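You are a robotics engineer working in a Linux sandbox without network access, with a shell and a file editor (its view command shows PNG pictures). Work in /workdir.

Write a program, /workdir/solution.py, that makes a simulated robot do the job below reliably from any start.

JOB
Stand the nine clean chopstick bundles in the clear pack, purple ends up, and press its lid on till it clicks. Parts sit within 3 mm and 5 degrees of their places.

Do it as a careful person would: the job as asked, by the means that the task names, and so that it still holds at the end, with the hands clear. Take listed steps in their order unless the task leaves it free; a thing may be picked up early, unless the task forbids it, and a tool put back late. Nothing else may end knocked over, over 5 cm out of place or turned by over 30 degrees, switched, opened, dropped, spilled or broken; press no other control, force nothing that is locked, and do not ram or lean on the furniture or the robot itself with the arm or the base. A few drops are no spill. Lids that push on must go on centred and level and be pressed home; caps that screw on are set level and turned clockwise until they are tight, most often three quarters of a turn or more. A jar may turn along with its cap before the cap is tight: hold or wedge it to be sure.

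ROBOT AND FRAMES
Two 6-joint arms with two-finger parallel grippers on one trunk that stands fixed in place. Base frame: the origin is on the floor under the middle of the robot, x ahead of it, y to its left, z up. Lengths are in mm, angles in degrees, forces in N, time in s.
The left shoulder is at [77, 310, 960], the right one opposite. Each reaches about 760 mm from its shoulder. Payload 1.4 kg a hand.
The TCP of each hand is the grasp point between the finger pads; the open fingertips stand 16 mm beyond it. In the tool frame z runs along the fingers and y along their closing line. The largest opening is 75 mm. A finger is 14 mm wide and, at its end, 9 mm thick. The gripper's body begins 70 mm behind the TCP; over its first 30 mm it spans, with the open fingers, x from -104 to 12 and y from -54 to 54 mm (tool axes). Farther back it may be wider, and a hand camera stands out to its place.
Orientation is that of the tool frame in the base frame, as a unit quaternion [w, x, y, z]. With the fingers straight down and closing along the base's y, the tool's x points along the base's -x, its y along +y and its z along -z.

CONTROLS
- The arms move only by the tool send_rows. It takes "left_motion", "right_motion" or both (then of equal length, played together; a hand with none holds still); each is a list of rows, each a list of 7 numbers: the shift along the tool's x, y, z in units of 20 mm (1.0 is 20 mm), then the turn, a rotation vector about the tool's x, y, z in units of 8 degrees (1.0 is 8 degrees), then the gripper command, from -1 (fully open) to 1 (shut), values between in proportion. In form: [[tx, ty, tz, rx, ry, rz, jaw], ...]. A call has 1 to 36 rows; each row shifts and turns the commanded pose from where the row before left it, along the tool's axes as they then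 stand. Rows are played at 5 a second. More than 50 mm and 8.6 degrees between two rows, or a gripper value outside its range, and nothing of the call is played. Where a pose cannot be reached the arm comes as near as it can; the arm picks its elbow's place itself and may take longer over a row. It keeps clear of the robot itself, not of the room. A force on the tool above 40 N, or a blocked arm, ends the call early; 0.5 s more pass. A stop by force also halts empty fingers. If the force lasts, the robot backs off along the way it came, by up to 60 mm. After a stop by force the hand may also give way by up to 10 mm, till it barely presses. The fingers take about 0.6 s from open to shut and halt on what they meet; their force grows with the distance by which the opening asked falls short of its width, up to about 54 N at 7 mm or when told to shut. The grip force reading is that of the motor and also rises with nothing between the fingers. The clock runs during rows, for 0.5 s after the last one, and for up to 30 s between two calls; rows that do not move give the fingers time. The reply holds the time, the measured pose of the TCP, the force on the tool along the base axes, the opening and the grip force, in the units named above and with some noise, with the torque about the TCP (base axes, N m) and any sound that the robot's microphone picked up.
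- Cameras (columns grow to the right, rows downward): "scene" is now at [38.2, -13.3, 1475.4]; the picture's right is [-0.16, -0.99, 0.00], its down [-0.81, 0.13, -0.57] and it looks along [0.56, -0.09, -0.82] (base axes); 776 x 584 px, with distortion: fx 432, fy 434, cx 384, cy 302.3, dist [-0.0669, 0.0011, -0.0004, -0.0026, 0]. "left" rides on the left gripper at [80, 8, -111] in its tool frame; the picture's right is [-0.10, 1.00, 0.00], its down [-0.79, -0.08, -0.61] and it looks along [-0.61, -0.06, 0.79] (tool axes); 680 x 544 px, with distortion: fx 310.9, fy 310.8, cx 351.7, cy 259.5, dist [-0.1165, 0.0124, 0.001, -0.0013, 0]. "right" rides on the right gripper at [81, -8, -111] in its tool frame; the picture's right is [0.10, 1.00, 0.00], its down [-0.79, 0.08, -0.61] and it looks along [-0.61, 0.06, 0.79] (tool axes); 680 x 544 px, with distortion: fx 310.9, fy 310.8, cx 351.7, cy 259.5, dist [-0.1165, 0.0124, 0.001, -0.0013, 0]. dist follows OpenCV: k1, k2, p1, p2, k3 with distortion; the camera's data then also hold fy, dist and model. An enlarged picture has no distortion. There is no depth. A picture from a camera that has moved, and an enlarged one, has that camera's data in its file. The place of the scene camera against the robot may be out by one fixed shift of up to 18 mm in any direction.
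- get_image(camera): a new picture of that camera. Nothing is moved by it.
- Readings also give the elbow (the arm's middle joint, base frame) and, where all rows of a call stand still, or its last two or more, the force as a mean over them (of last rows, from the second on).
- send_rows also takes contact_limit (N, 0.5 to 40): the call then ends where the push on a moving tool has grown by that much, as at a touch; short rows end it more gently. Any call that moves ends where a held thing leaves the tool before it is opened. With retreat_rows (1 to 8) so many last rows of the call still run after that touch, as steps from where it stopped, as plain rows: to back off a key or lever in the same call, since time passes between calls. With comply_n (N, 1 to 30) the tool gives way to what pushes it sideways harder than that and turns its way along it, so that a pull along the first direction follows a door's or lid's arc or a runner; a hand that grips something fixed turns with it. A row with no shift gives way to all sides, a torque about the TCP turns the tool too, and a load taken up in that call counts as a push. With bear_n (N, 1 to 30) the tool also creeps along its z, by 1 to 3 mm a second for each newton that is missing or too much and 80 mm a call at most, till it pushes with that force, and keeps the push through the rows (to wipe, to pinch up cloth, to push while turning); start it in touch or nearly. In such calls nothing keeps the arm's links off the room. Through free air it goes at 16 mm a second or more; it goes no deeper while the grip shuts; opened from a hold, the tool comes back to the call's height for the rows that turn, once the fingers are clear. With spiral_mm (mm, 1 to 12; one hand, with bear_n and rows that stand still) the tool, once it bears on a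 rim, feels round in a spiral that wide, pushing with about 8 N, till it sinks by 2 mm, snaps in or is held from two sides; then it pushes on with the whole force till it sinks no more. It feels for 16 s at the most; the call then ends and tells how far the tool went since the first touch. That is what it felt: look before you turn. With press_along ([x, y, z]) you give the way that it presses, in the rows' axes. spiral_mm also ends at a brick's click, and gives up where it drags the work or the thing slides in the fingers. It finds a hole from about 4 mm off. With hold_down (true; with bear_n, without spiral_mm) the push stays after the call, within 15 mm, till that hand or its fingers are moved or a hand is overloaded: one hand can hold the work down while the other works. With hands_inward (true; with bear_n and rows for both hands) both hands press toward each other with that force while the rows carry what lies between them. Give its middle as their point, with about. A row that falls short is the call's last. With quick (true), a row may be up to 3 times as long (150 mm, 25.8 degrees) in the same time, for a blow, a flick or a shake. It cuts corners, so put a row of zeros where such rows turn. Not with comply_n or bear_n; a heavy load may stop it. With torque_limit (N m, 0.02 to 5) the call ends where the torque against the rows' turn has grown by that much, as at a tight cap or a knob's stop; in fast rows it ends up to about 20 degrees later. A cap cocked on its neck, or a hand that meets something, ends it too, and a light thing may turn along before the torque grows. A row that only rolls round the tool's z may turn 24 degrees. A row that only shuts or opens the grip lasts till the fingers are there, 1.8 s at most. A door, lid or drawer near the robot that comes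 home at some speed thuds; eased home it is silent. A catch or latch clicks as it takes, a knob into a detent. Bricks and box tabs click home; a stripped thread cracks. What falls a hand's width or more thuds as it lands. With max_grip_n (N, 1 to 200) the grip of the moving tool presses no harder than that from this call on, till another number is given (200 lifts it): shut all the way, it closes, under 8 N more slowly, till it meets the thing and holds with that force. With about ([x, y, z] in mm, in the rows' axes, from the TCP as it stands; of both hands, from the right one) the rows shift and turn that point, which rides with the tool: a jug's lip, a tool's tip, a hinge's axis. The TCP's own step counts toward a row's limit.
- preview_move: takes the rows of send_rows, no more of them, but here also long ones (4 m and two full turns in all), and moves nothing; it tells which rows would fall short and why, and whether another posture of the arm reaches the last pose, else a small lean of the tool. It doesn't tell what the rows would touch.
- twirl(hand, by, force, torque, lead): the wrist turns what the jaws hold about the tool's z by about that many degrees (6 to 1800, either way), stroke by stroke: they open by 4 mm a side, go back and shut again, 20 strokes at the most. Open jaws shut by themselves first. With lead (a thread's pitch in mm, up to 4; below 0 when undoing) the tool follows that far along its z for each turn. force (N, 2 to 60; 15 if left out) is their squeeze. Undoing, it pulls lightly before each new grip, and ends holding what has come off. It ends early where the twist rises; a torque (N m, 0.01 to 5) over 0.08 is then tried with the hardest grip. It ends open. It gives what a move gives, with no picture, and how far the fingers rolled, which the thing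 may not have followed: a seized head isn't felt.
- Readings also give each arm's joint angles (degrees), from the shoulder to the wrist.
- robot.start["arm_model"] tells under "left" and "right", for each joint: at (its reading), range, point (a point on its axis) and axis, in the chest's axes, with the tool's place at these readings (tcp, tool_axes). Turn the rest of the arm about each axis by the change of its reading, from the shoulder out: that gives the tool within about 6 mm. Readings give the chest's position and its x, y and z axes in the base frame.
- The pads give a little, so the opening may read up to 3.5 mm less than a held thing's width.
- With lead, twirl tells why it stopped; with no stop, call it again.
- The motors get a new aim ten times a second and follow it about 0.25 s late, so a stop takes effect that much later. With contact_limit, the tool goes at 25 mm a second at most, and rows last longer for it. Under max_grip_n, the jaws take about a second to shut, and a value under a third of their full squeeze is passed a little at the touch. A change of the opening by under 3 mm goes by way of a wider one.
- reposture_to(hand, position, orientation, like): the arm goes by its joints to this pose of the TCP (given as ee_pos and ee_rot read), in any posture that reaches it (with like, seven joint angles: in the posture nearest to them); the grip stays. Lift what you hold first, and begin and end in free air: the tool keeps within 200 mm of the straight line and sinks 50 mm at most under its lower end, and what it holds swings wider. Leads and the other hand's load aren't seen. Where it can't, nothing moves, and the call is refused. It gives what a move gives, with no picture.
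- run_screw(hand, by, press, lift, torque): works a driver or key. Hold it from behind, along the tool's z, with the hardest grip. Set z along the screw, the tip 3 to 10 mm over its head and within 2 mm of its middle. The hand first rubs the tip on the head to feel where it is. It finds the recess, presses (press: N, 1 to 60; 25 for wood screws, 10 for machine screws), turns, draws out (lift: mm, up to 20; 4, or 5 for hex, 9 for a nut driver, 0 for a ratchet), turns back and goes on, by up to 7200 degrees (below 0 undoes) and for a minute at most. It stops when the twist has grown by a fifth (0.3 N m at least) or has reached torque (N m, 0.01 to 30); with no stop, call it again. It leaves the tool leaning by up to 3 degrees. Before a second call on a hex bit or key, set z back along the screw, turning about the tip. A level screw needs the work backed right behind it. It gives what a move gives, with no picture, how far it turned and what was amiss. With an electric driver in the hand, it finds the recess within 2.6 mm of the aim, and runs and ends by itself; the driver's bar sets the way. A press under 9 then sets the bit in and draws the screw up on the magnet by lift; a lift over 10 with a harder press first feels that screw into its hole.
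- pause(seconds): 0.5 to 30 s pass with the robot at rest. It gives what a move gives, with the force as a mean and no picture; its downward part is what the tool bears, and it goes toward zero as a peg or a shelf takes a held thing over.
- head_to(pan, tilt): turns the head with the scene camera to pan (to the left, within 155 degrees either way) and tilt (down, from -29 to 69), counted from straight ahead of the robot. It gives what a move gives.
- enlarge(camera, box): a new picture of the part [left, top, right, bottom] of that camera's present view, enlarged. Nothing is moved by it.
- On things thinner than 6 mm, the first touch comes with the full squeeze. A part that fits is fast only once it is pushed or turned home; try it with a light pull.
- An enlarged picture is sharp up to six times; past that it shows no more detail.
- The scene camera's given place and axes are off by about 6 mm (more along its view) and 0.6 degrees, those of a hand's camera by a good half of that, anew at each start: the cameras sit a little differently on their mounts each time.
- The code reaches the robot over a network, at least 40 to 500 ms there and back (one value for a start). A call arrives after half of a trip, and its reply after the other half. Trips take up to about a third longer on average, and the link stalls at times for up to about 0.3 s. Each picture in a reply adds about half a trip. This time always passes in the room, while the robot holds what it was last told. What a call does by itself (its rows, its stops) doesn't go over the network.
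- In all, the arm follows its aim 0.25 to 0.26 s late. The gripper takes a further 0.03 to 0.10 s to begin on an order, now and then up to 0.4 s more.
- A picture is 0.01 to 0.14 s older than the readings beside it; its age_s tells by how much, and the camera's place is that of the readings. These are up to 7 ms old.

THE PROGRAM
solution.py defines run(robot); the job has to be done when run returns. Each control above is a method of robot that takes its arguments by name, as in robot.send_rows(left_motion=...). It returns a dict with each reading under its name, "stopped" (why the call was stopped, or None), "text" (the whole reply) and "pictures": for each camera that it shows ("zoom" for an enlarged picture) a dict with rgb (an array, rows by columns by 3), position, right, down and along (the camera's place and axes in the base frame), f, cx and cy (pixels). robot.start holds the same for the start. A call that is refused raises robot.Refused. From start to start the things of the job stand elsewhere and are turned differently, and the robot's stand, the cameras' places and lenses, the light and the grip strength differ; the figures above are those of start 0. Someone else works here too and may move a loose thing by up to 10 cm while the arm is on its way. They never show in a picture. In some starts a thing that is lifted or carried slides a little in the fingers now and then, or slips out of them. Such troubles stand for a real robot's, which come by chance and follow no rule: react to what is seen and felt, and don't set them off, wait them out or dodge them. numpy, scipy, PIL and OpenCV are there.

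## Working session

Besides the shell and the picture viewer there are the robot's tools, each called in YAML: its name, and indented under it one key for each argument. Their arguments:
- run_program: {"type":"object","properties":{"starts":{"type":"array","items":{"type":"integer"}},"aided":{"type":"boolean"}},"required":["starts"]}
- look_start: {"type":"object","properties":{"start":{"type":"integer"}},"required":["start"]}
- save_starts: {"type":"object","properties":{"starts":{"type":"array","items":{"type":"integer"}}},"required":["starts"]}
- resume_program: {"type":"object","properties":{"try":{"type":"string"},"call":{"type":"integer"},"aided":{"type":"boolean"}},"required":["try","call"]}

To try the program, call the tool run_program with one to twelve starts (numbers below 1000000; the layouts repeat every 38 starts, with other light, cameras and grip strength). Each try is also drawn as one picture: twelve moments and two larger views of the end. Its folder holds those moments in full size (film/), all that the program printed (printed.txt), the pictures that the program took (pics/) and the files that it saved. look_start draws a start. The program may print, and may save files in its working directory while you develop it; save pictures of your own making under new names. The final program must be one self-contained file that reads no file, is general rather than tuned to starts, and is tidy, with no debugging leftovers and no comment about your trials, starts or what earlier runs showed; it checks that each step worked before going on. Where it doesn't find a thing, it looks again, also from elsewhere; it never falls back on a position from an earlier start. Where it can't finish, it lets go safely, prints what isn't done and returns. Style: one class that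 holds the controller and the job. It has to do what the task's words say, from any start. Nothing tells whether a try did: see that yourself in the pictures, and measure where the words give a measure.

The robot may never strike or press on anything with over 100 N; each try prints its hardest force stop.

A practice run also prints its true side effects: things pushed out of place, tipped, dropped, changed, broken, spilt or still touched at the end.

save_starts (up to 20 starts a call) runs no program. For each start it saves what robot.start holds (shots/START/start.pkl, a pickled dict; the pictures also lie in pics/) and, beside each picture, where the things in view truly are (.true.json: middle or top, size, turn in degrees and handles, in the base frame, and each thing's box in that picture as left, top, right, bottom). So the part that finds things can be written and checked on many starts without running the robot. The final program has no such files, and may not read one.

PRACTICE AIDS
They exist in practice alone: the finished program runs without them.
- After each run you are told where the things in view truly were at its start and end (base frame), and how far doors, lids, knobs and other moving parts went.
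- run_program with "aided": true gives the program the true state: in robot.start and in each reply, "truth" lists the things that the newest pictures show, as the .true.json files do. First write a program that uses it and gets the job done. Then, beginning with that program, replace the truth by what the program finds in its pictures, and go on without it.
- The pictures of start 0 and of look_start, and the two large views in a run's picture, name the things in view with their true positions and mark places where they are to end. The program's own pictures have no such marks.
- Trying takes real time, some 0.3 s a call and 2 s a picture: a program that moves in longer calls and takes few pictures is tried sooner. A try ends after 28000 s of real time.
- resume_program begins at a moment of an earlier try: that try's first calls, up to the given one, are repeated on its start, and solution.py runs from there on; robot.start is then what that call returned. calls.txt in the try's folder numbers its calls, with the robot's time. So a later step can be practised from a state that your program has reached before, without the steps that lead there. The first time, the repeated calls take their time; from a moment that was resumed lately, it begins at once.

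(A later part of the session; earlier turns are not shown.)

```bash
cd /workdir; cat src/c_core.py src/d_move.py
```

```text
class Packer:
    """The job, with one joint estimate of where the things are and of how far off the arms and cameras read."""

    def __init__(self, robot):
        self.robot = robot
        self.read, self.opening, self.clicked, self.closed = {}, {}, False, False
        self.setbacks, self.searching = 0, False
        self.take(robot.start)
        self.lens = {side: inv(self.read[side]) @ camera_pose(robot.start['pictures'][side]) for side in SIGN}
        self.state, self.cover, self.slot = np.zeros(0), np.zeros((0, 0)), {}
        self.things = {}
        self.random = np.random.default_rng(0)
        self.command = dict(self.read)
        self.jaw = {side: -1.0 for side in SIGN}
        self.restart('scene', [9] * 3 + [0.7] * 3)
        for side in SIGN:
            self.restart(side, [0.5, 0.7, 0.8, 3.2, 2.2, 2.2] + [0.06, 0.06, 0.15, 0.25] + [3.5] * 3 + [0.5] * 3)
            self.restart(side + ' camera', [2.5] * 3 + [0.3] * 3)
            self.restart(side + ' play', PLAY)

    # ------------------------------------------------------------------ what is known

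    def restart(self, name, spread):
        """Sets a part of the state to zero, with this uncertainty."""
        if name not in self.slot:
            self.slot[name] = np.arange(len(spread)) + len(self.state)
            self.state, self.cover = np.pad(self.state, (0, len(spread))), np.pad(self.cover, (0, len(spread)))
        self.fade(name, spread, 0)

    def fade(self, name, spread, keep):
        """Keeps only a share of what is known of a part of the state."""
        part = self.slot[name]
        self.state[part] *= keep
        self.cover[part] *= keep
        self.cover[:, part] *= keep
        self.cover[part, part] += (1 - keep ** 2) * np.square(spread)

    def doubt(self, name, spread):
        self.cover[self.slot[name], self.slot[name]] += np.square(spread)

    def take(self, reply):
        """Keeps the readings of a reply."""
        self.reply = reply
        self.clicked |= any(sound in str(reply.get('heard')) for sound in ('snap', 'click'))
        for side in SIGN:
            axes = Rotation.from_quat(np.roll(reply[side + '_ee_rot'], -1)).as_matrix()
            self.read[side] = pose(reply[side + '_ee_pos'], axes)
            self.opening[side] = reply[side + '_gripper_width']

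    def hand(self, side, read=None):
        """Where the tool truly is at a reading."""
        read = self.read[side] if read is None else read
        q = joints(side, read)[0]
        error = self.state[self.slot[side]]
        sag = np.r_[0, (error[6:10] + SAG) * weight_torques(side, q), 0]
        mount = pose([60, 300 * SIGN[side], 960])
        arm = mount @ nudge(DROOP + error[10:] + error[3:6] @ LEVERS) @ inv(mount) @ links(side, q + error[:6] + sag)[0]
        return arm @ inv(links(side, q)[0]) @ read @ nudge(self.state[self.slot[side + ' play']])

    def eye(self, view):
        """Where a view's camera truly is."""
        name = view['camera']
        if name == 'scene':
            error = self.state[self.slot[name]]
            return pose(view['pose'][:3, 3] + error[:3], turn(error[3:]) @ view['pose'][:3, :3])
        tool = self.hand(name, view['pose'] @ inv(self.lens[name]))
        return tool @ self.lens[name] @ nudge(self.state[self.slot[name + ' camera']])

    def where(self, name):
        thing = self.things[name]
        anchor = self.hand(thing['hand']) if thing['hand'] else thing['anchor']
        return anchor @ nudge(self.state[self.slot[name]]) @ thing['pose']

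    def note(self, name, kind, T, spread=(6, 6, 0.3, 0.2, 0.2, 3)):
        """Records a thing that rests at about this pose."""
        self.things[name] = {'kind': kind, 'hand': None, 'anchor': pose(T[:3, 3]), 'pose': pose(axes=T[:3, :3])}
        self.restart(name, spread)

    def held(self, name):
        """The pose of a held thing in its tool's frame."""
        return nudge(self.state[self.slot[name]]) @ self.things[name]['pose']

    def held_by(self, *sides):
        return [name for name, thing in self.things.items() if thing['hand'] in sides]

    def named(self, *kinds):
        return [name for name, thing in self.things.items() if thing['kind'] in kinds]

    def resting(self):
        return [name for name in self.named(*OUTLINES) if not self.things[name]['hand']]

    def solids(self, without=()):
        """The things and the arms as boxes; during a search also the space in which a lost thing may be."""
        solids = [box(pose(), (-400, 160), (-420, 420), (0, 895)), box(pose(), (-100, 20), (-60, 60), (0, 1400))]
        if 'pack' in self.things:
            pack = self.where('pack')
            solids.append(box(pack, (CARDS, CARDS + 300), (-700, 700), (0, 270)))
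            if self.searching and 'lost' not in without:
                solids += [box(pack, (-min(r, FRONT), r), (-r, r), (0, top))
                           for r, top in ((CARDS, 150), (120, 240), (60, 410))]
        for name, thing in self.things.items():
            if name not in without:
                solids += thing_solids(thing['kind'], self.where(name))
        for side in set(SIGN) - set(without):
            solids += hand_solids(self.hand(side), self.opening[side]) + arm_solids(side, self.read[side])
        return solids

    # ------------------------------------------------------------------ seeing

    def picture(self, camera, around=None):
        """A new view; an enlarged one if points are given that it has to show."""
        if around is None:
            reply = self.robot.get_image(camera=camera)
        else:
            pixels = project(self.whole, self.eye(self.whole), around)
            size = np.array(self.whole['bright'].shape[::-1])
            half = size * np.clip(np.ptp(pixels, axis=0) / size, 1 / 6, 1).max() / 2
            middle = np.clip((pixels.min(0) + pixels.max(0)) / 2, half, size - half)
            reply = self.robot.enlarge(camera=camera, box=[int(v) for v in np.r_[middle - half, middle + half]])
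        shot = reply['pictures'][camera if around is None else 'zoom']
        if camera in SIGN:
            self.read[camera] = camera_pose(shot) @ inv(self.lens[camera])
        return dict(layers(np.asarray(shot['rgb'])), camera=camera, pose=camera_pose(shot),
                    focal=[shot['f'], shot.get('fy', shot['f'])], centre=[shot['cx'], shot['cy']],
                    dist=shot.get('dist', np.zeros(4)))

    def linearise(self, function, parts):
        """A pose, and how it shifts and turns about the origin with each number of the state."""
        T = function()
        slopes = np.zeros((6, len(self.state)))
        for i in np.concatenate([self.slot[part] for part in parts]):
            self.state[i] += 1e-3
            D = function() @ inv(T)
            self.state[i] -= 1e-3
            slopes[:, i] = np.r_[D[:3, 3], D[2, 1], D[0, 2], D[1, 0]] / 1e-3
        return T, slopes

    def sightings(self, views, names):
        """For each view and thing, the points of its edges that should show."""
        def arm(side):
            return [side, side + ' play'] if side in SIGN else []

        poses = {name: self.linearise(lambda: self.where(name), [name] + arm(self.things[name]['hand']))
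                 for name in names}
        solids = self.solids(without=[*names, 'lost'])
        own = {name: thing_solids(self.things[name]['kind'], poses[name][0]) for name in names}
        for view in views:
            camera = view['camera']
            parts = arm(camera) + [camera + ' camera' if camera in SIGN else camera]
            eye, eye_slopes = self.linearise(lambda: self.eye(view), parts)
            for name, (T, slopes) in poses.items():
                others = solids + [solid for other in names if other != name for solid in own[other]]
                thing = self.things[name]
                for part, (layer, edge) in OUTLINES[thing['kind']](carry(inv(T), eye[:3, 3]), thing).items():
                    edge = np.vstack(edge + [np.zeros((0, 9))])
                    if not len(edge):
                        continue
                    points = carry(T, edge[:, :3])
                    across = unit(np.cross(points - eye[:3, 3], edge[:, 3:6] @ T[:3, :3].T))
                    across *= np.sign(np.sum(across * (edge[:, 6:] @ T[:3, :3].T), 1, keepdims=True) + 1e-9)
                    shown = np.isfinite(sample(view[layer], project(view, eye, points)))
                    shown &= ~hidden(points, eye[:3, 3], others)
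                    if shown.any():
                        yield dict(name=name, part=part, view=view, eye=eye, image=view[layer], is_line=part == 'grid',
                                   points=points[shown], across=across[shown], slopes=slopes - eye_slopes)

    def search(self, views, names, cover):
        """Jumps to the one of many likely states whose outlines fit the views best."""
        steps = self.random.multivariate_normal(np.zeros(len(cover)), cover, 3000, method='eigh')
        score = np.zeros(len(steps))
        for seen in self.sightings(views, names):
            if not seen['is_line']:
                twist = (steps @ seen['slopes'].T)[:, None]
                points = seen['points'] + twist[..., :3] + np.cross(twist[..., 3:], seen['points'])
                image = cv2.GaussianBlur(seen['image'], (0, 0), 1.5)
                inner, outer = (sample(image, project(seen['view'], seen['eye'], points + seen['across'] * d))
                                for d in (-5, 5))
                score += np.nansum(inner - outer, 1)
        self.state += steps[score.argmax()]

    def measure(self, views, names, reaches=(5, 3, 2, 2), rough=False):
        """Corrects the state by the edges of these things. Gives the share of each one's edges that fits."""
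        before, firmness = self.state.copy(), inv(self.cover)
        for share in (1.6, 0.4, 0.1) if rough else ():
            self.search(views, names, self.cover * share)
        for reach in reaches:
            slopes, misses, noise, found, owner = [np.zeros((0, len(before)))], [], [], [], []
            for seen in self.sightings(views, names):
                points, across = seen['points'], seen['across']
                pixel = norm(points - seen['eye'][:3, 3], axis=1) / seen['view']['focal'][0]
                offsets = np.linspace(-1, 1, 41) * (reach + 1.5 * np.median(pixel))
                profiles = sample(seen['image'], project(
                    seen['view'], seen['eye'], points[:, None] + across[:, None] * offsets[:, None]))
                miss, clear = find_edges(np.nan_to_num(profiles), offsets, np.median(pixel), seen['is_line'])
                slopes.append(np.c_[across, np.cross(points, across)] @ seen['slopes'])
                misses += list(miss)
                noise += list(np.maximum(np.hypot(0.35, 0.35 * pixel), reach / 5))
                found += list(clear & np.isfinite(profiles).all(1))
                owner += [(seen['name'], seen['part'])] * len(points)
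            slopes, misses, noise, found = np.vstack(slopes), np.array(misses), np.array(noise), np.array(found, bool)
            step = np.zeros(len(before))
            for _ in range(10):
                weight = 0.2 * found / noise ** 2 / (1 + ((misses - slopes @ step) / noise) ** 2) ** 1.5
                firmer = firmness + slopes.T @ (slopes * weight[:, None])
                step = np.linalg.solve(firmer, slopes.T @ (weight * misses) - firmness @ (self.state - before))
            self.state += step
        self.cover = inv(firmer)
        fits = found & (np.abs(misses - slopes @ step) < 2 * noise)
        shares = {name: {} for name in names}
        for name, part in set(owner):
            mine = np.array([o == (name, part) for o in owner])
            if mine.sum() >= 6:
                shares[name][part] = fits[mine].mean()
        return shares

    def scan(self, view, score, angles, middle, size):
        """Searches the table for a pattern of strips. Gives its matches, best first, as (score, place, angle)."""
        x, y = np.meshgrid(*[np.arange(-s / 2, s / 2, 2) + m for m, s in zip(middle, size)], indexing='ij')
        eye, flats = self.eye(view), {}

        def strip(layer, height, start, end, width):
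            if (layer, height) not in flats:
                points = np.stack([x, y, np.full_like(x, TABLE + height)], -1)
                flats[layer, height] = np.nan_to_num(sample(view[layer], project(view, eye, points)))
            kernel = np.zeros((141, 141), np.uint8)
            ends = [np.int32((turn(Z * angle)[:2, :2] @ p / 2 + 70)[::-1] * 16).tolist() for p in (start, end)]
            cv2.line(kernel, *ends, 255, max(1, width // 2 - 1), cv2.LINE_AA, 4)
            return cv2.filter2D(flats[layer, height], -1, np.float32(kernel) / kernel.sum())

        best, turned = np.full(x.shape, -np.inf), np.zeros(x.shape)
        for angle in angles:
            value = score(strip)
            turned[value > best] = angle
            best = np.maximum(best, value)
        peaks = np.nonzero(best == ndimage.maximum_filter(best, 15))
        return sorted(zip(best[peaks], np.c_[x[peaks], y[peaks]].tolist(), turned[peaks]), reverse=True)


    # ------------------------------------------------------------------ moving

    def aim(self, side, goal):
        """The reading at which the tool truly is at the goal."""
        read = goal
        for _ in range(3):
            read = goal @ inv(self.hand(side, read)) @ read
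        return read

    def play(self, side, path, may_stop=False):
        """Sends a hand's command through these poses, and checks that it still has what it held."""
        before = self.read[side]
        for first in range(0, len(path), 36):
            poses = np.array([self.command[side], *path[first:first + 36]])
            steps = gap(poses[:-1], poses[1:]) / ([20] * 3 + [8] * 3)
            self.take(self.robot.send_rows(**{side + '_motion': np.insert(steps, 6, self.jaw[side], 1).tolist()}))
            short = self.reply['stopped'] or 'out of reach' in self.reply['text']
            self.command[side] = self.read[side] if short else poses[-1]
            if short:
                break
        moved = norm(gap(before, self.read[side]) / ([200] * 3 + [40] * 3))
        self.fade(side + ' play', PLAY, np.exp(-moved - 0.05))
        for name in self.held_by(*SIGN):
            holder = self.things[name]['hand']
            if self.opening[holder] < EMPTY or holder == side and 'left the tool' in str(self.reply['stopped']):
                raise RuntimeError('the %s slipped out of the fingers' % self.things.pop(name)['kind'])
        if self.reply['stopped'] and not may_stop:
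            raise RuntimeError('a move was ' + self.reply['stopped'])

    def glide(self, side, command, step, **options):
        """Takes the command to another along a straight line."""
        change = gap(self.command[side], command)
        count = int(max(norm(change[:3]) / step, norm(change[3:]) / min(step / 3, 7))) + 1
        self.play(side, self.command[side] @ nudge(np.linspace(0, change, count + 1)[1:]), **options)

    def shift(self, side, vector, step=10, **options):
        self.glide(side, pose(vector) @ self.command[side], step, **options)

    def straight(self, side, goal, step=25, **options):
        """Moves the tool straight to a goal, keeping the offset by which the command has to lead it."""
        self.glide(side, self.aim(side, goal) @ inv(self.read[side]) @ self.command[side], step, **options)

    def settle(self, side, goal, within=1.5, tries=3):
        for _ in range(tries):
            error = gap(self.hand(side), goal)
            if norm(error[:3]) < within and norm(error[3:]) < within:
                return
            self.straight(side, goal)

    def relax(self, side):
        """Makes a hand's command equal to its reading, since a stop leaves the command unknown."""
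        read = self.read[side]
        with suppress(self.robot.Refused):
            self.take(self.robot.reposture_to(
                hand=side, position=read[:3, 3].tolist(), like=list(self.reply[side + '_joint angles']),
                orientation=np.roll(Rotation.from_matrix(read[:3, :3]).as_quat(), 1).tolist()))
            self.command[side] = read

    def leeway(self, side, without=(), opening=None):
        """A function that tells how far each point of an arm and its load keeps from all else, by the tool's pose."""
        load = [name for name in self.held_by(side) if name not in without]
        parts = hand_solids(pose(), self.opening[side] if opening is None else opening)
        for name in load:
            parts += thing_solids(self.things[name]['kind'], self.held(name))
        points, others = cloud(parts), self.solids(without=[side, *load, *without])
        floor = TABLE - 12 * (np.arange(len(points)) >= len(cloud(parts[:3])))

        def leeway(T):
            body = carry(T, points)
            return np.r_[clearance(body, others), clearance(bones(side, T)[:9], others) - 50, body[:, 2] - floor]
        return leeway

    def room(self, side, without=(), opening=None):
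        """Like leeway, for the point that has least."""
        leeway = self.leeway(side, without, opening)
        return lambda T: leeway(T).min()

    def peril(self, places):
        """How badly a thing would land from these places: from high up, by an edge, on the pack or out of reach."""
        x, y, z = np.moveaxis(places - self.where('pack')[:3, 3], -1, 0)
        risks = [(40 - x) / 30, (np.abs(y) - 230) / 40, (170 - np.hypot(x, y)) / 60, (places[..., 0] - 590) / 40]
        return z / 120 + np.maximum(risks, 0).sum(0)

    def route(self, side, goal, tries=300):
        """The joint angles that bend the arm's way to a pose so that it is short, and tight only near its ends."""
        leeway, start = self.leeway(side), self.hand(side)
        first, (last, margin) = joints(side, start)[0], joints(side, goal)
        ends = [(T[:3, 3], leeway(T) - 4) for T in (start, goal)]
        load = [self.held(name) for name in self.held_by(side)]

        def free(T, slack):
            wanted = np.min([np.minimum(spare + norm(T[:3, 3] - place) / 5, 30) for place, spare in ends], 0)
            return np.all(leeway(T) > wanted - slack * np.abs(wanted))

        for spread, slack in ((20, 0), (40, 0), (40, 0.2), (60, 0.2), (40, 0.4), (60, 0.4)) if margin > 0 else ():
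            ways = np.repeat(np.linspace(first, last, 4)[:, None], tries, 1)
            noise = self.random.normal(size=(2, tries, 6)) * np.linspace(0, spread, tries)[:, None]
            ways[1:3] = np.clip(ways[1:3] + noise, *JOINT_RANGE)
            angles = curve(ways, np.linspace(0, 1, 9))
            tools = links(side, angles.reshape(-1, 6))[0].reshape(9, tries, 4, 4)
            places = (tools @ (load + [pose()])[0])[..., :3, 3]
            steps = norm(np.diff(places, axis=0), axis=2) + norm(np.diff(angles, axis=0), axis=2)
            costs = np.sum(steps * (1 + self.peril((places[1:] + places[:-1]) / 2)) if load else steps, 0)
            for way in ways.swapaxes(0, 1)[costs.argsort()]:
                if all(free(T, slack) for T in self.random.permutation(sweep(side, way))):
                    return way[1:3]
        return None

    def travel(self, side, goal, bends=None):
        """Takes the arm to a pose through free air, and lets it come to rest."""
        bends = self.route(side, goal) if bends is None else bends
        if bends is None:
            raise RuntimeError('the %s arm finds no free way' % side)
        first, last = (joints(side, T)[0] for T in (self.command[side], self.aim(side, goal)))
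        path = sweep(side, [first, *bends, last])
        self.play(side, path + path[-1:] * 2)
        if norm(gap(self.hand(side), goal)[:3]) > 30:
            raise RuntimeError('the %s arm fell short' % side)

    def grip(self, side, opening):
        """Sets the fingers' opening; 0 shuts them on what is between them."""
        self.jaw[side] = float(1 - min(opening, 75) / 37.5)
        self.play(side, [self.command[side]] * 3)

    @staticmethod
    def parking(side):
        return pose([250, 480 * SIGN[side], 1030], pointing(35 * SIGN[side], 70))

    def park(self, side):
        if norm(gap(self.hand(side), self.parking(side))[:3]) > 40:
            self.travel(side, self.parking(side))
```

```bash
cd /workdir; cat src/e_survey.py
```

```text
    # ------------------------------------------------------------------ finding the things

    def shade(self, views, name, layer, points):
        """A layer's values at those of a thing's points that show in the views."""
        points, others, values = carry(self.where(name), points), self.solids(without=[name]), []
        for view in views:
            eye = self.eye(view)
            values += list(sample(view[layer], project(view, eye, points[~hidden(points, eye[:3, 3], others)])))
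        return np.array(values)[np.isfinite(values)]

    def new_name(self):
        return next(name for name in map('bundle {}'.format, itertools.count()) if name not in self.things)

    def find_pack(self):
        for pan, tilt in ((-5, 58), (8, 52), (-18, 63)):
            self.take(self.robot.head_to(pan=pan, tilt=tilt))
            self.whole = self.picture('scene')
            for score, place, heading in self.scan(self.whole, pack_pattern, (-6, 0, 6), (450, 0), (500, 800))[:3]:
                self.note('pack', 'pack', pose([*place, TABLE], turn(Z * heading)), (30, 30, 0.3, 0.1, 0.1, 4))
                zoom = self.picture('scene', carry(self.where('pack'), [[-90, -110, 0], [90, 110, PACK_RIM]]))
                if self.measure([zoom], ['pack'], (8, 5, 3, 2, 2))['pack'].get('grid', 0) > 0.6:
                    return
                del self.things['pack']
        raise RuntimeError('the pack is not found')

    def find_bundles(self):
        """Finds the bundles that lie flat on the table, and tells the clean ones from the spoilt."""
        pack = self.where('pack')
        views = [self.picture('scene', carry(pack, [[-110, y - 190, 0], [290, y + 190, 0]])) for y in (-290, 0, 290)]
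        matches = self.scan(self.whole, bundle_pattern, range(-90, 90, 3), pack[:2, 3] + [80, 0], (620, 1200))
        for score, place, heading in matches[:16]:
            name = self.new_name()
            self.note(name, 'bundle', lying(place, heading))
            ends = [np.mean([0, *self.shade([self.whole], name, 'purple', grid(10, (-7, 7), (85 * end, 115 * end)))])
                    for end in (1, -1)]
            del self.things[name]
            if score > 0.15 and abs(ends[0] - ends[1]) > 0.1 and max(ends) > 0.15:
                self.note(name, 'bundle', lying(place, heading + 180 * (ends[1] > ends[0])), (8, 8, 0.3, 0.2, 0.2, 3))
        shares = self.measure(views, self.resting(), (8, 5, 3, 2, 2))
        for name in self.named('bundle'):
            face = self.shade(views, name, 'dark', grid(11, (-8, 8), (-112, 30)))
            stains = np.mean(face > np.percentile(face, 20) + 0.3) if len(face) else 1
            sides, band = shares[name].get('sides', 0), shares[name].get('band', 0.5)
            if sides < 0.25:
                del self.things[name]
            elif 4 * stains > sides + band / 2 - 0.5:
                self.things[name]['kind'] = 'spoilt'
        self.spare = max(len(self.named('bundle', 'spoilt')) - 9, 1)

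    def visit(self, side, target, headings, dips, distances):
        """Takes a hand to where its camera sees the target ahead of the fingers. Tells whether it could."""
        room = self.room(side)
        for distance, heading, dip in itertools.product(distances, np.multiply(headings, SIGN[side]), dips):
            eye = target - pointing(heading, dip)[:, 2] * distance
            T = pose(eye, pointing(heading, dip + 14)) @ pose(-self.lens[side][:3, 3])
            bends = self.route(side, T) if joints(side, T)[1] > 6 and room(T) > 25 else None
            if bends is not None:
                self.travel(side, T, bends)
                return True
        return False

    def look_around(self):
        """Views of the table from the head and from several places of each hand, which also show how the arms err."""
        self.whole = self.picture('scene')
        views = [dict(self.whole, eye=self.eye(self.whole))]
        self.searching = True
        for side in SIGN:
            self.grip(side, 4)
            for (x, y, z), headings, dips in LOOKOUTS:
                target = carry(self.where('pack'), [x, y * SIGN[side], z] + self.random.normal(0, 4 * self.setbacks, 3))
                if self.visit(side, target, headings, dips, (380, 430, 480)):
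                    view = self.picture(side)
                    self.measure([view], self.resting(), (8, 5, 3, 2), rough=True)
                    views.append(dict(view, eye=self.eye(view)))
            self.park(side)
        self.searching = False
        return views

    def clues(self, view):
        """A view's purple and its bare table; neither is known where something black is in the way."""
        surface = carry(self.where('pack'), grid((-FRONT, 290), (-350, 350), 0)[::23])
        red, dark = (sample(view[layer], project(view, view['eye'], surface)) for layer in ('red', 'dark'))
        bare = red < np.nanmedian(red)
        red, dark = view['red'] - np.median(red[bare]), view['dark'] - np.median(dark[bare])
        black = ndimage.binary_opening(dark > 0.5, np.ones((15, 15))) & (view['purple'] < 0.25)
        found = dict(streaks(dark), purple=np.clip(2 * view['purple'], 0, 1),
                     table=np.clip(1.5 - np.maximum(red / 0.05, -dark / 0.25), 0, 1))
        return dict(view, **{layer: np.float32(np.where(black, np.nan, found[layer])) for layer in found})

    def likeness(self, look, kind, pack, poses, stride=1):
        """How much each of these poses looks like a thing of this kind; -1 where none could rest."""
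        frame, half = thing_solids(kind, pose())[0]
        middle = (poses @ frame)[:, :3, 3] - pack
        lowest = middle[:, 2] - np.abs(poses[:, 2, :3]) @ half
        support = np.where(norm(middle[:, :2], axis=1) > 130, 45, 270 if kind == 'lid' else 160)
        rests = (lowest > -14) & (lowest < support) & (middle[:, 0] > -FRONT - 10)
        if kind == 'bundle':
            axis = carry(poses, np.linspace(Z * -110, Z * 110, 5)) - pack
            rests &= (np.abs(axis) > [42, 42, 120]).any(2).all(1) | (np.abs(poses[:, 2, 2]) > 0.99)
        values = np.full(len(poses), -1.0)
        values[rests] = sum(weight * look(layer, carry(poses[rests], points[::stride])).mean(1)
                            for layer, weight, points in MARKS[kind])
        return values

    def candidates(self, clues, kind, count):
        """The poses, found from the purple places in space, that look most like a thing of this kind."""
        pack, fine = self.where('pack')[:3, 3], partial(evidence, clues)
        corner, anchor = pack - [260, 450, 0], purple_part(kind, pose())[0][:3, 3]
        space = np.moveaxis(np.mgrid[0:580:6, 0:880:6, 0:430:6], 0, -1) + corner
        volumes = {layer: fine(layer, space) for layer in ('purple', 'table')}
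        spots = space.reshape(-1, 3)[np.argsort(volumes['table'] - volumes['purple'], axis=None)[:6000:3]]

        def coarse(layer, points):
            return ndimage.map_coordinates(volumes[layer], np.moveaxis((points - corner) / 6, -1, 0), order=0)

        def worth(poses):
            return self.likeness(fine, kind, pack, poses) + (grain(clues, poses) if kind == 'bundle' else 0)

        seeds = []
        for axes in attitudes(kind):
            poses = pose(spots - axes @ anchor, axes)
            seeds += list(poses[self.likeness(coarse, kind, pack, poses, 5).argsort()[-12:]])
        seeds = np.array(seeds)[np.argsort(-self.likeness(coarse, kind, pack, np.array(seeds)))[:6000]]
        seeds = seeds[np.argsort(-worth(seeds))]
        for _ in range(count):
            T = seeds[0]
            for spread in (1, 1, 1, 0.7, 0.5, 0.3, 0.2):
                steps = self.random.normal(size=(100, 6)) * np.linspace(0, spread, 100)[:, None] * [4, 4, 4, 3, 3, 3]
                poses = T @ nudge(steps)
                T = poses[worth(poses).argmax()]
            yield T
            seeds = seeds[1:][norm(seeds[1:, :3, 3] - T[:3, 3], axis=1) > 30]

    def hunt(self, clues, kind, count):
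        """Records up to so many more things of a kind, however they lie. Gives their names."""
        poses, names = np.array(list(self.candidates(clues, kind, 8 + 2 * count)) if count > 0 else []), []
        for _ in range(count):
            values = self.likeness(partial(evidence, clues), kind, self.where('pack')[:3, 3], poses)
            if values.max() > 0.42:
                best = np.argmax((values > 0.42) * (1 + values + (grain(clues, poses) if kind == 'bundle' else 0)))
                names.append('lid' if kind == 'lid' else self.new_name())
                self.note_stray(names[-1], kind, poses[best])
                self.explain(clues, names[-1])
                poses = np.delete(poses, best, 0)
        return names

    def explain(self, clues, name):
        """Takes the clues away that a known thing accounts for."""
        kind, T = self.things[name]['kind'], self.where(name)
        blank(clues, purple_part(kind, T), purple=np.nan if kind in ('pack', 'standing') else 0)
        if kind != 'lid':
            blank(clues, thing_solids(kind, T)[0], cosine=np.nan, sine=np.nan)

    def note_stray(self, name, kind, T):
        """Records a thing at about this pose, and flat on the table if it is nearly so."""
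        if kind == 'bundle':
            across = unit(np.cross(T[:3, 2], Z + 0.02 * X))
            T = pose(T[:3, 3], np.c_[np.cross(across, T[:3, 2]), across, T[:3, 2]])
        frame, half = thing_solids(kind, T)[0]
        axis = np.abs(T[2, :3]).argmax()
        level = turn(np.degrees(np.cross(T[:3, axis] * np.sign(T[2, axis]), Z)))
        laying = pose([*frame[:2, 3], TABLE + half[axis]], level) @ pose(-frame[:3, 3])
        points = cloud([(frame, half)])
        if norm(carry(laying, points) - points, axis=1).max() < 9:
            self.note(name, kind, laying @ T, (4, 4, 0.5, 0.3, 0.3, 2))
        else:
            self.note(name, kind, T, (4, 4, 4, 2, 2, 2))
        self.things[name]['stray'] = True

    def stains(self, views, name):
        """The share of a bundle's white part that is yellow."""
        shades = [self.shade([view], name, 'yellow', rings(7, *range(-112, 30, 3))) for view in views]
        return np.mean(np.hstack([0, *(shade > np.median(shade) + 0.1 for shade in shades if len(shade) > 60)]))

    def sort_bundles(self, views, spoilt):
        """Tells the spoilt bundles from the clean ones, by their stains and by where spoilt ones lay before."""
        def suspicion(name):
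            away = [norm(carry(self.where(name), ends) - carry(T, ends)) for T in spoilt]
            return self.stains(views, name) + 0.15 * np.exp(-min(away, default=np.inf) / 85)

        ends = [Z * -HALF_LENGTH, Z * HALF_LENGTH]
        values = {name: suspicion(name) for name in self.named('bundle', 'spoilt')}
        count = max(len(values) + len(self.named('standing')) - 9, max(values.values(), default=0) > 0.08)
        for rank, name in enumerate(sorted(values, key=values.get, reverse=True)):
            self.things[name]['kind'] = 'spoilt' if rank < count else 'bundle'

    def survey(self):
        """Looks the table over, keeps the things that are still in their places and searches for the others."""
        views, spoilt = self.look_around(), [self.where(name) for name in self.named('spoilt')]
        clues = [self.clues(view) for view in views]
        for name in self.named('pack', 'standing'):
            self.explain(clues, name)
        for name in self.named('lid', 'bundle', 'spoilt'):
            kind, T = 'lid' if name == 'lid' else 'bundle', self.where(name)
            if self.likeness(partial(evidence, clues), kind, self.where('pack')[:3, 3], T[None])[0] < 0.45:
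                del self.things[name]
        for name in self.named('lid', 'bundle', 'spoilt'):
            self.explain(clues, name)
        found = self.hunt(clues, 'lid', 1 - len(self.named('lid')))
        strays = self.hunt(clues, 'bundle', 9 + self.spare - len(self.named('bundle', 'spoilt', 'standing')))
        if found + strays:
            self.measure(views, found + strays, (6, 4, 3, 2))
        self.sort_bundles(views, spoilt)
```

```bash
cd /workdir; cat src/f_pick.py src/g_fill.py
```

```text
    # ------------------------------------------------------------------ picking up and handing over

    def check_place(self, name, share):
        """Forgets a thing whose edges do not show where they should, unless searches keep finding it there."""
        if share < 0.35 and self.setbacks < 3:
            raise RuntimeError('the %s is not where it was' % self.things.pop(name)['kind'])

    def seize(self, side, width, away):
        """Shuts the fingers on something this wide, or else opens them again and backs off."""
        before = self.jaw[side]
        self.grip(side, 0)
        if abs(self.opening[side] - width) > 4.5 or self.opening[side] < EMPTY:
            self.grip(side, 37.5 * (1 - before))
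            self.shift(side, away)
            raise RuntimeError('the %s hand missed' % side)

    def attach(self, name, side):
        """Records that a hand has shut on a thing; the pads have centred and squared it."""
        T = inv(self.hand(side)) @ self.where(name)
        axis = np.abs(T[1, :2]).argmax()
        T = pose(axes=Rotation.align_vectors([Y], [T[:3, axis] * np.sign(T[1, axis])])[0].as_matrix()) @ T
        T[1, 3] = 0
        if name != 'lid' and self.things[name].pop('stray', False) and (self.opening[side] > 24.4) != axis:
            T = T @ pose(axes=turn(Z * 90))
        self.things[name].update(hand=side, pose=T, ready=False, askew=False)
        self.restart(name, [2, 0.5, 2, 0.4, 2, 0.4])

    def rise(self, name):
        """How far a thing has to be lifted to come clear of the table, the pack and what stands in it."""
        points = carry(inv(self.where('pack')), cloud(thing_solids(self.things[name]['kind'], self.where(name))))
        over = points[(np.abs(points[:, :2]) < 48).all(1), 2]
        return max(50, (PACK_FLOOR + 2 * HALF_LENGTH if name == 'lid' else PACK_RIM) + 25 - over.min(initial=999))

    def bundle_grips(self, name):
        """The ways to take a resting bundle, easiest first: hand, its pose in the bundle's frame, way out, opening."""
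        T, rise, choices = self.where(name), Z * self.rise(name), []
        leans, twists = np.reshape(np.meshgrid((0, 7, -7, 14, -14, 22, -22), (0, 25, -25, 45, -45)), (2, -1))
        askew = pose(axes=turn(np.outer(twists, X)) @ turn(np.outer(leans, Z)))
        for roll, way, along, tilt in itertools.product(
                (0, 90, 180, 270), (1, -1), range(-100, 101, 20), (0, 10, 20, 28, 36, 44)):
            face, grip = pose(Z * along, turn(Z * roll)), pose(X * 8, np.c_[way * Z, way * Y, -X] @ turn(Y * -tilt))
            out, grips = (T @ face)[:3, 0], face @ askew @ grip
            for side in SIGN if out[2] > -0.4 and (T @ face @ grip)[2, 3] > TABLE + 55 * (1 - out[2]) else ():
                margins = np.min([joints(side, pose(shift) @ T @ grips)[1] for shift in (out * 0, out * 60, rise)], 0)
                if margins.max() > 4:
                    costs = 8 * self.passes(side, face @ grip) + abs(along) / 10 + tilt / 5 + abs(leans) + abs(twists)
                    costs += 200 / np.maximum(margins, 1) + 4 * self.setbacks * self.random.random(len(grips))
                    choices += [(costs[i], side, grips[i], out, 37.5 + 0.6 * abs(twists[i]))
                                for i in np.flatnonzero(margins > 4)]
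        return [choice[1:] for choice in sorted(choices, key=lambda choice: choice[0])]

    def choose_bundle(self):
        """The next bundle, and the easiest way to take it that has room; nothing should lie on it."""
        middle = carry(self.where('pack'), Y * 25 * SIGN[self.filler])
        names = sorted(self.named('bundle'), key=lambda name: abs(self.where(name)[1, 3] - middle[1]))
        loose, grips = self.named('bundle', 'spoilt'), lru_cache(None)(self.bundle_grips)
        fingers = lru_cache(None)(lambda opening: cloud(hand_solids(pose(), opening)))
        room = lru_cache(None)(lambda side, opening: self.room(side, [OTHER[side], *loose], opening))
        for (wanted, between, widest), name in itertools.product(
                ((14, 3, 38), (7, 2, 38), (7, 2, 75), (2, 0, 75), (2, -4, 75)), names):
            T, others = self.where(name), [box(pose(), (0, 1), (0, 1), (0, 1))]
            others += [solid for other in loose if other != name for solid in thing_solids('bundle', self.where(other))]
            if clearance(carry(pose(Z * 20) @ T, grid(0, 0, (-115, 115))), others).min() < between:
                continue
            for side, grip, out, opening in grips(name):
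                tools = pose(np.outer((0, 30, 60), out)) @ T @ grip
                if opening <= widest and all(clearance(carry(tool, fingers(opening)), others).min() > between
                                             and room(side, opening)(tool) > wanted for tool in tools):
                    return name, side, grip, out, opening
        raise RuntimeError('no hand reaches a bundle' if names else 'no clean bundle is found')

    def pick(self):
        name, side, grip, out, opening = self.choose_bundle()
        self.grip(side, opening)
        self.travel(side, pose(out * 60) @ self.where(name) @ grip)
        stray = self.things[name].get('stray', False)
        self.doubt(name, [3, 3, 2, 1, 1, 2] if stray else [2, 2, 0, 0, 0, 1])
        shares = self.measure([self.picture(side)], self.resting(), (8, 5, 3, 2), rough=stray)[name]
        self.check_place(name, min(shares.get('sides', 1), shares.get('ends', 1), max(shares.values(), default=1)))
        goal, rise = self.where(name) @ grip, self.rise(name)
        self.straight(side, pose(out * 30) @ goal, 10)
        self.settle(side, pose(out * 26) @ goal)
        self.straight(side, goal, 8)
        self.settle(side, goal, 3, 1)
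        self.seize(side, 25, out * 60)
        self.attach(name, side)
        self.shift(side, Z * (rise + 15), 20)

    def next_grips(self, tool, passes):
        """The other hand's grips that lead, in so many passes, to a grip on the purple end for standing the bundle."""
        if passes == 1:
            grips = [pose(Z * 104, np.c_[-Z, np.cross(way, -Z), way] @ turn(Y * self.tilt)) for way in (Y, -Y)]
        else:
            grips = [pose(Z * along, np.c_[end, np.cross(way, end), way])
                     for along in (0, -30, 25, -60, -90) for end in (Z, -Z) for way in (X, -X, Y, -Y)]
        for grip in grips:
            if (abs(grip[2, 3] - tool[2, 3]) > 55
                    and clearance(cloud(hand_solids(grip, 60)), hand_solids(tool, 26)).min() > 20
                    and (passes == 1 or next(self.next_grips(grip, passes - 1), None) is not None)):
                yield grip

    def passes(self, side, tool):
        """How often a bundle in this grip has to change hands."""
        return 2 if side == self.filler else 1 if list(self.next_grips(tool, 1)) else 3

    def meeting(self, name, grips):
        """A pose low over the table, and one of the grips, at which one hand can take a thing from the other."""
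        giver, pack = self.things[name]['hand'], self.where('pack')
        taker, here = OTHER[giver], self.where(name)
        others = self.solids(without=[name, *SIGN]) + [box(pose(), (0, 999), (-999, 999), (0, TABLE + 30))]
        beside = pack @ pose([0, 92 * SIGN[self.filler], 400], pointing(-82 * SIGN[self.filler], self.tilt))
        backed = [[-44, 0, -220], [-85, -25, -140], [-85, 25, -140], [70, 0, -166]]
        postures = {giver: joints(giver, self.hand(giver))[0], taker: joints(taker, beside)[0]}

        def worth(T, grip):
            tools = {giver: T @ inv(self.held(name)), taker: T @ grip}
            margins = [joints(side, tool @ pose(Z * back))[1] for side, tool in tools.items() for back in (0, -55)]
            left, right = (bones(side, tools[side]) for side in SIGN)
            arms = np.hstack([left, right, *(carry(tool, backed) for tool in tools.values())])
            margins += [(left[:, 8, 1] - right[:, 8, 1] - 170) / 3,
                        (norm(left[:, :9, None] - right[:, None, :9], axis=3).min((1, 2)) - 120) / 3,
                        (clearance(arms, others).min(1) - 60) / 2,
                        (clearance(carry(T, np.linspace(Z * -120, Z * 120, 7)), others).min(1) - 35) / 2]
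            way = norm(T[:, :3, 3] - here[:3, 3], axis=1) + norm(T[:, :3, 3] - beside[:3, 3] + Z * 105, axis=1)
            for side in {giver, self.filler}:
                way += norm(joints(side, tools[side])[0] - postures[side], axis=1) * 2
            return np.minimum(np.min(margins, 0), 15) - self.peril(T[:, :3, 3]) - way / 100

        results = []
        for grip in grips:
            places = pack[:3, 3] + self.random.uniform([-40, -240, 120], [120, 240, 450], (2000, 3))
            poses = pose(places, Rotation.random(2000, random_state=self.random).as_matrix())
            for spread in np.linspace(1.5, 0.2, 12):
                best = poses[worth(poses, grip).argsort()[-8:]]
                changes = nudge(self.random.normal(size=(160, 6)) * [18, 18, 18, 7, 7, 7] * spread)
                poses = np.vstack([best, np.repeat(best, 20, 0) @ changes])
            results.append((worth(best, grip)[-1], best[-1], grip))
        return max(results, key=lambda result: result[0])[1:]

    def find_in_hand(self, name, views):
        """Measures how a held thing sits in the fingers, and searches farther if it seems to have slid."""
        state, cover, results = self.state, self.cover, []
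        for spread in (3, 11):
            self.state, self.cover = state.copy(), cover.copy()
            self.doubt(name, [spread, 0, spread, 0, 0.9 * spread, 1.3 + spread / 6])
            shares = self.measure(views, [name], (6, 4, 3, 2), rough=True)[name]
            results.append((np.mean(list(shares.values()) or 1) - spread / 80, self.state, self.cover, shares))
            if results[-1][0] > 0.65:
                break
        value, self.state, self.cover, shares = max(results, key=lambda result: result[0])
        return shares

    def check_grip(self, name, share):
        """Has a held thing put down if its edges do not show where they should."""
        if share < 0.3:
            self.things[name]['askew'] = True
            raise RuntimeError('the %s is not seen in the hand' % self.things[name]['kind'])

    def hand_over(self, name):
        """Passes a bundle to the other hand."""
        giver = self.things[name]['hand']
        taker = OTHER[giver]
        tool = inv(self.held(name))
        grips = list(itertools.islice(self.next_grips(tool, self.passes(giver, tool)), 8))
        if not grips:
            raise RuntimeError('the other hand finds no grip')
        T, grip = self.meeting(name, grips)
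        self.travel(giver, T @ tool)
        zoom = self.picture('scene', carry(self.where(name), grid((-40, 40), (-40, 40), (40, 160))[::7]))
        self.jaw[taker] = -0.6
        self.travel(taker, self.where(name) @ grip @ pose(Z * -55))
        self.check_grip(name, max(self.find_in_hand(name, [self.picture(taker), zoom]).values(), default=1))
        goal = self.where(name) @ grip
        if clearance(cloud(hand_solids(goal, 60)), hand_solids(self.hand(giver), 26)).min() < 4:
            raise RuntimeError('the bundle has slid in the fingers')
        self.straight(taker, goal, 12)
        self.settle(taker, goal, 3)
        self.seize(taker, 25, goal[:3, 2] * -55)
        self.grip(giver, 55)
        self.attach(name, taker)
        self.things[name]['ready'] = grip[2, 3] > 100
        self.straight(giver, self.hand(giver) @ pose(Z * -55))
        self.park(giver)

    def set_down(self, name, worth=lambda T: 0, fit=lambda T: True):
        """Puts a held thing down at the best place that is free and within reach; if need be on other bundles."""
        side, here = self.things[name]['hand'], self.where(name)
        places = [carry(self.where('pack'), [x, y, 0]) for x in range(-20, 220, 32) for y in range(-270, 271, 30)]
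        if name == 'lid':
            poses = [pose(place, turn(Z * heading)) for place in places for heading in range(0, 360, 15)]
        else:
            poses = [pose(Z * up) @ lying(place, heading) @ pose(axes=turn(Z * roll)) for place in places
                     for heading in range(0, 360, 30) for roll in (0, 90, 180, 270) for up in (0, 38)]
        poses, grip, room = np.array(poses), inv(self.held(name)), self.room(side, [OTHER[side]])
        margins = np.min([joints(side, pose(Z * up) @ poses @ grip)[1] for up in (0, 50)], 0)
        values = np.minimum(margins, 20) - norm(poses[:, :2, 3] - here[:2, 3], axis=1) / 25
        values -= poses[:, 2, 3] + np.maximum(poses[:, 0, 3] - 540, 0) / 8
        choices = [(value + worth(T), T) for value, T in zip(values[margins > 5], poses[margins > 5])]
        for value, T in sorted(choices, key=lambda choice: -choice[0]):
            if all(room(pose(Z * up) @ T @ grip) > 10 + up / 4 for up in (2, 50)) and fit(T):
                bends = self.route(side, pose(Z * 45) @ T @ grip, 60)
                if bends is not None:
                    break
        else:
            raise RuntimeError('there is no room to put the %s down' % self.things[name]['kind'])
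        self.travel(side, pose(Z * 45) @ T @ grip, bends)
        self.straight(side, pose(Z * 12) @ T @ grip, 8)
        self.straight(side, pose(Z * -3) @ T @ grip, 4)
        self.grip(side, self.opening[side] + 18)
        self.note_stray(name, self.things[name]['kind'], T)
        self.shift(side, Z * 70)
    # ------------------------------------------------------------------ filling the pack

    def choose_filler(self):
        """Chooses the hand that best reaches over the pack from its side, and how far its fingers dip."""
        def margin(choice):
            side, tilt = choice
            places = itertools.product((-PITCH, PITCH), (-PITCH * SIGN[side], 95 * SIGN[side]), (265, 390))
            return min(joints(side, self.where('pack') @ pose(place, pointing(-90 * SIGN[side], tilt)))[1]
                       for place in places) + tilt

        self.filler, self.tilt = max(itertools.product(SIGN, (2, 5, 8)), key=margin)

    def upright(self, name, place, swing=0):
        """The tool's pose when its bundle stands with its foot at a place in the pack's frame."""
        side = SIGN[self.filler]
        facing = turn(Z * (180 * (self.held(name)[2, 1] * side > 0) + swing * side))
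        return self.where('pack') @ pose(place + Z * HALF_LENGTH, facing) @ inv(self.held(name))

    def foot(self, name):
        """Where a bundle's white end is, in the pack's frame."""
        return carry(inv(self.where('pack')) @ self.where(name), Z * -HALF_LENGTH)

    def steer(self, name, place, sink):
        """Moves a held bundle's foot toward a place over the pack, and down."""
        self.shift(self.filler, self.where('pack')[:3, :3] @ [*0.8 * (place - self.foot(name)[:2]), -sink], 3)

    def next_cell(self):
        """The rows are filled from the back, each from the side away from the filling hand."""
        row, column = divmod(len(self.named('standing')), 3)
        return PITCH * np.array([1 - row, (column - 1) * SIGN[self.filler]])

    def expect_in_cell(self):
        name = 'cell %d' % len(self.named('standing'))
        self.note(name, 'bundle', self.where('pack') @ pose([*self.next_cell(), PACK_FLOOR + HALF_LENGTH]))
        return name

    def count_cell(self):
        """Counts the next cell as filled if it shows a purple end at the height of a standing bundle."""
        name = self.expect_in_cell()
        T = self.where(name)
        view = self.picture('scene', carry(T, [[-30, -30, 20], [30, 30, 140]]))
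        faces = [project(view, self.eye(view), carry(T, grid(-12, (-8, 8), span))) for span in ((85, 100), (56, 70))]
        band, body = (np.nanmean(sample(view['purple'], pixels)) for pixels in faces)
        if band > 0.2 and band > 2 * body:
            self.things[name]['kind'] = 'standing'
        else:
            del self.things[name]
        return name in self.things

    def stand(self, name):
        """Stands the bundle that the filling hand holds in the next cell."""
        side, cell = self.filler, self.next_cell()
        free = np.array([-1, SIGN[side]])
        beside = np.array([cell[0] - 6, 92 * SIGN[side], PACK_RIM + 26])
        self.travel(side, self.upright(name, beside, 8))
        for offset in [(0, 0), (0, 0), (0, 3), (3, 0), (0, -3), (-3, 0), (3, 4), (-3, -4), (-3, 4), (3, -4)]:
            zoom = self.picture('scene', carry(self.where(name), [Z * -180, Z * 140]))
            shares = self.find_in_hand(name, [self.picture(side), zoom])
            self.check_grip(name, max(shares.get('body', 0), shares.get('cuff', 0)))
            place = cell + free * offset
            self.straight(side, self.upright(name, [*cell + 5 * free, PACK_RIM + 26]), 12)
            for _ in range(12):
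                height = self.foot(name)[2]
                if height < DIVIDER_TOP + 8:
                    break
                self.steer(name, place - 2.5 * np.sign(cell) * (height > PACK_RIM - 2), 5)
            self.steer(name, place, 26)
            if self.foot(name)[2] < DIVIDER_TOP - 7:
                self.straight(side, self.upright(name, [*cell, 62]), 8)
                if self.foot(name)[2] < 85:
                    break
            self.shift(side, Z * (PACK_RIM + 55 - self.foot(name)[2]))
            self.straight(side, self.upright(name, beside, 8), 12)
        else:
            raise RuntimeError('the bundle does not go into its cell')
        self.steer(name, cell, self.foot(name)[2] - 46)
        self.grip(side, 45)
        del self.things[name]
        self.straight(side, pose(Z * 40) @ self.hand(side) @ pose(Z * -30))
        self.expect_in_cell()
        self.park(side)
        if not self.count_cell():
            raise RuntimeError('the bundle does not stand in its cell')
        self.setbacks = 0

    def fill(self):
        """Takes the next step with the next bundle."""
        held = self.held_by(*SIGN)
        if not held:
            self.pick()
        elif self.held_by(self.filler) and self.things[held[0]]['ready']:
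            self.stand(held[0])
        else:
            self.hand_over(held[0])
```

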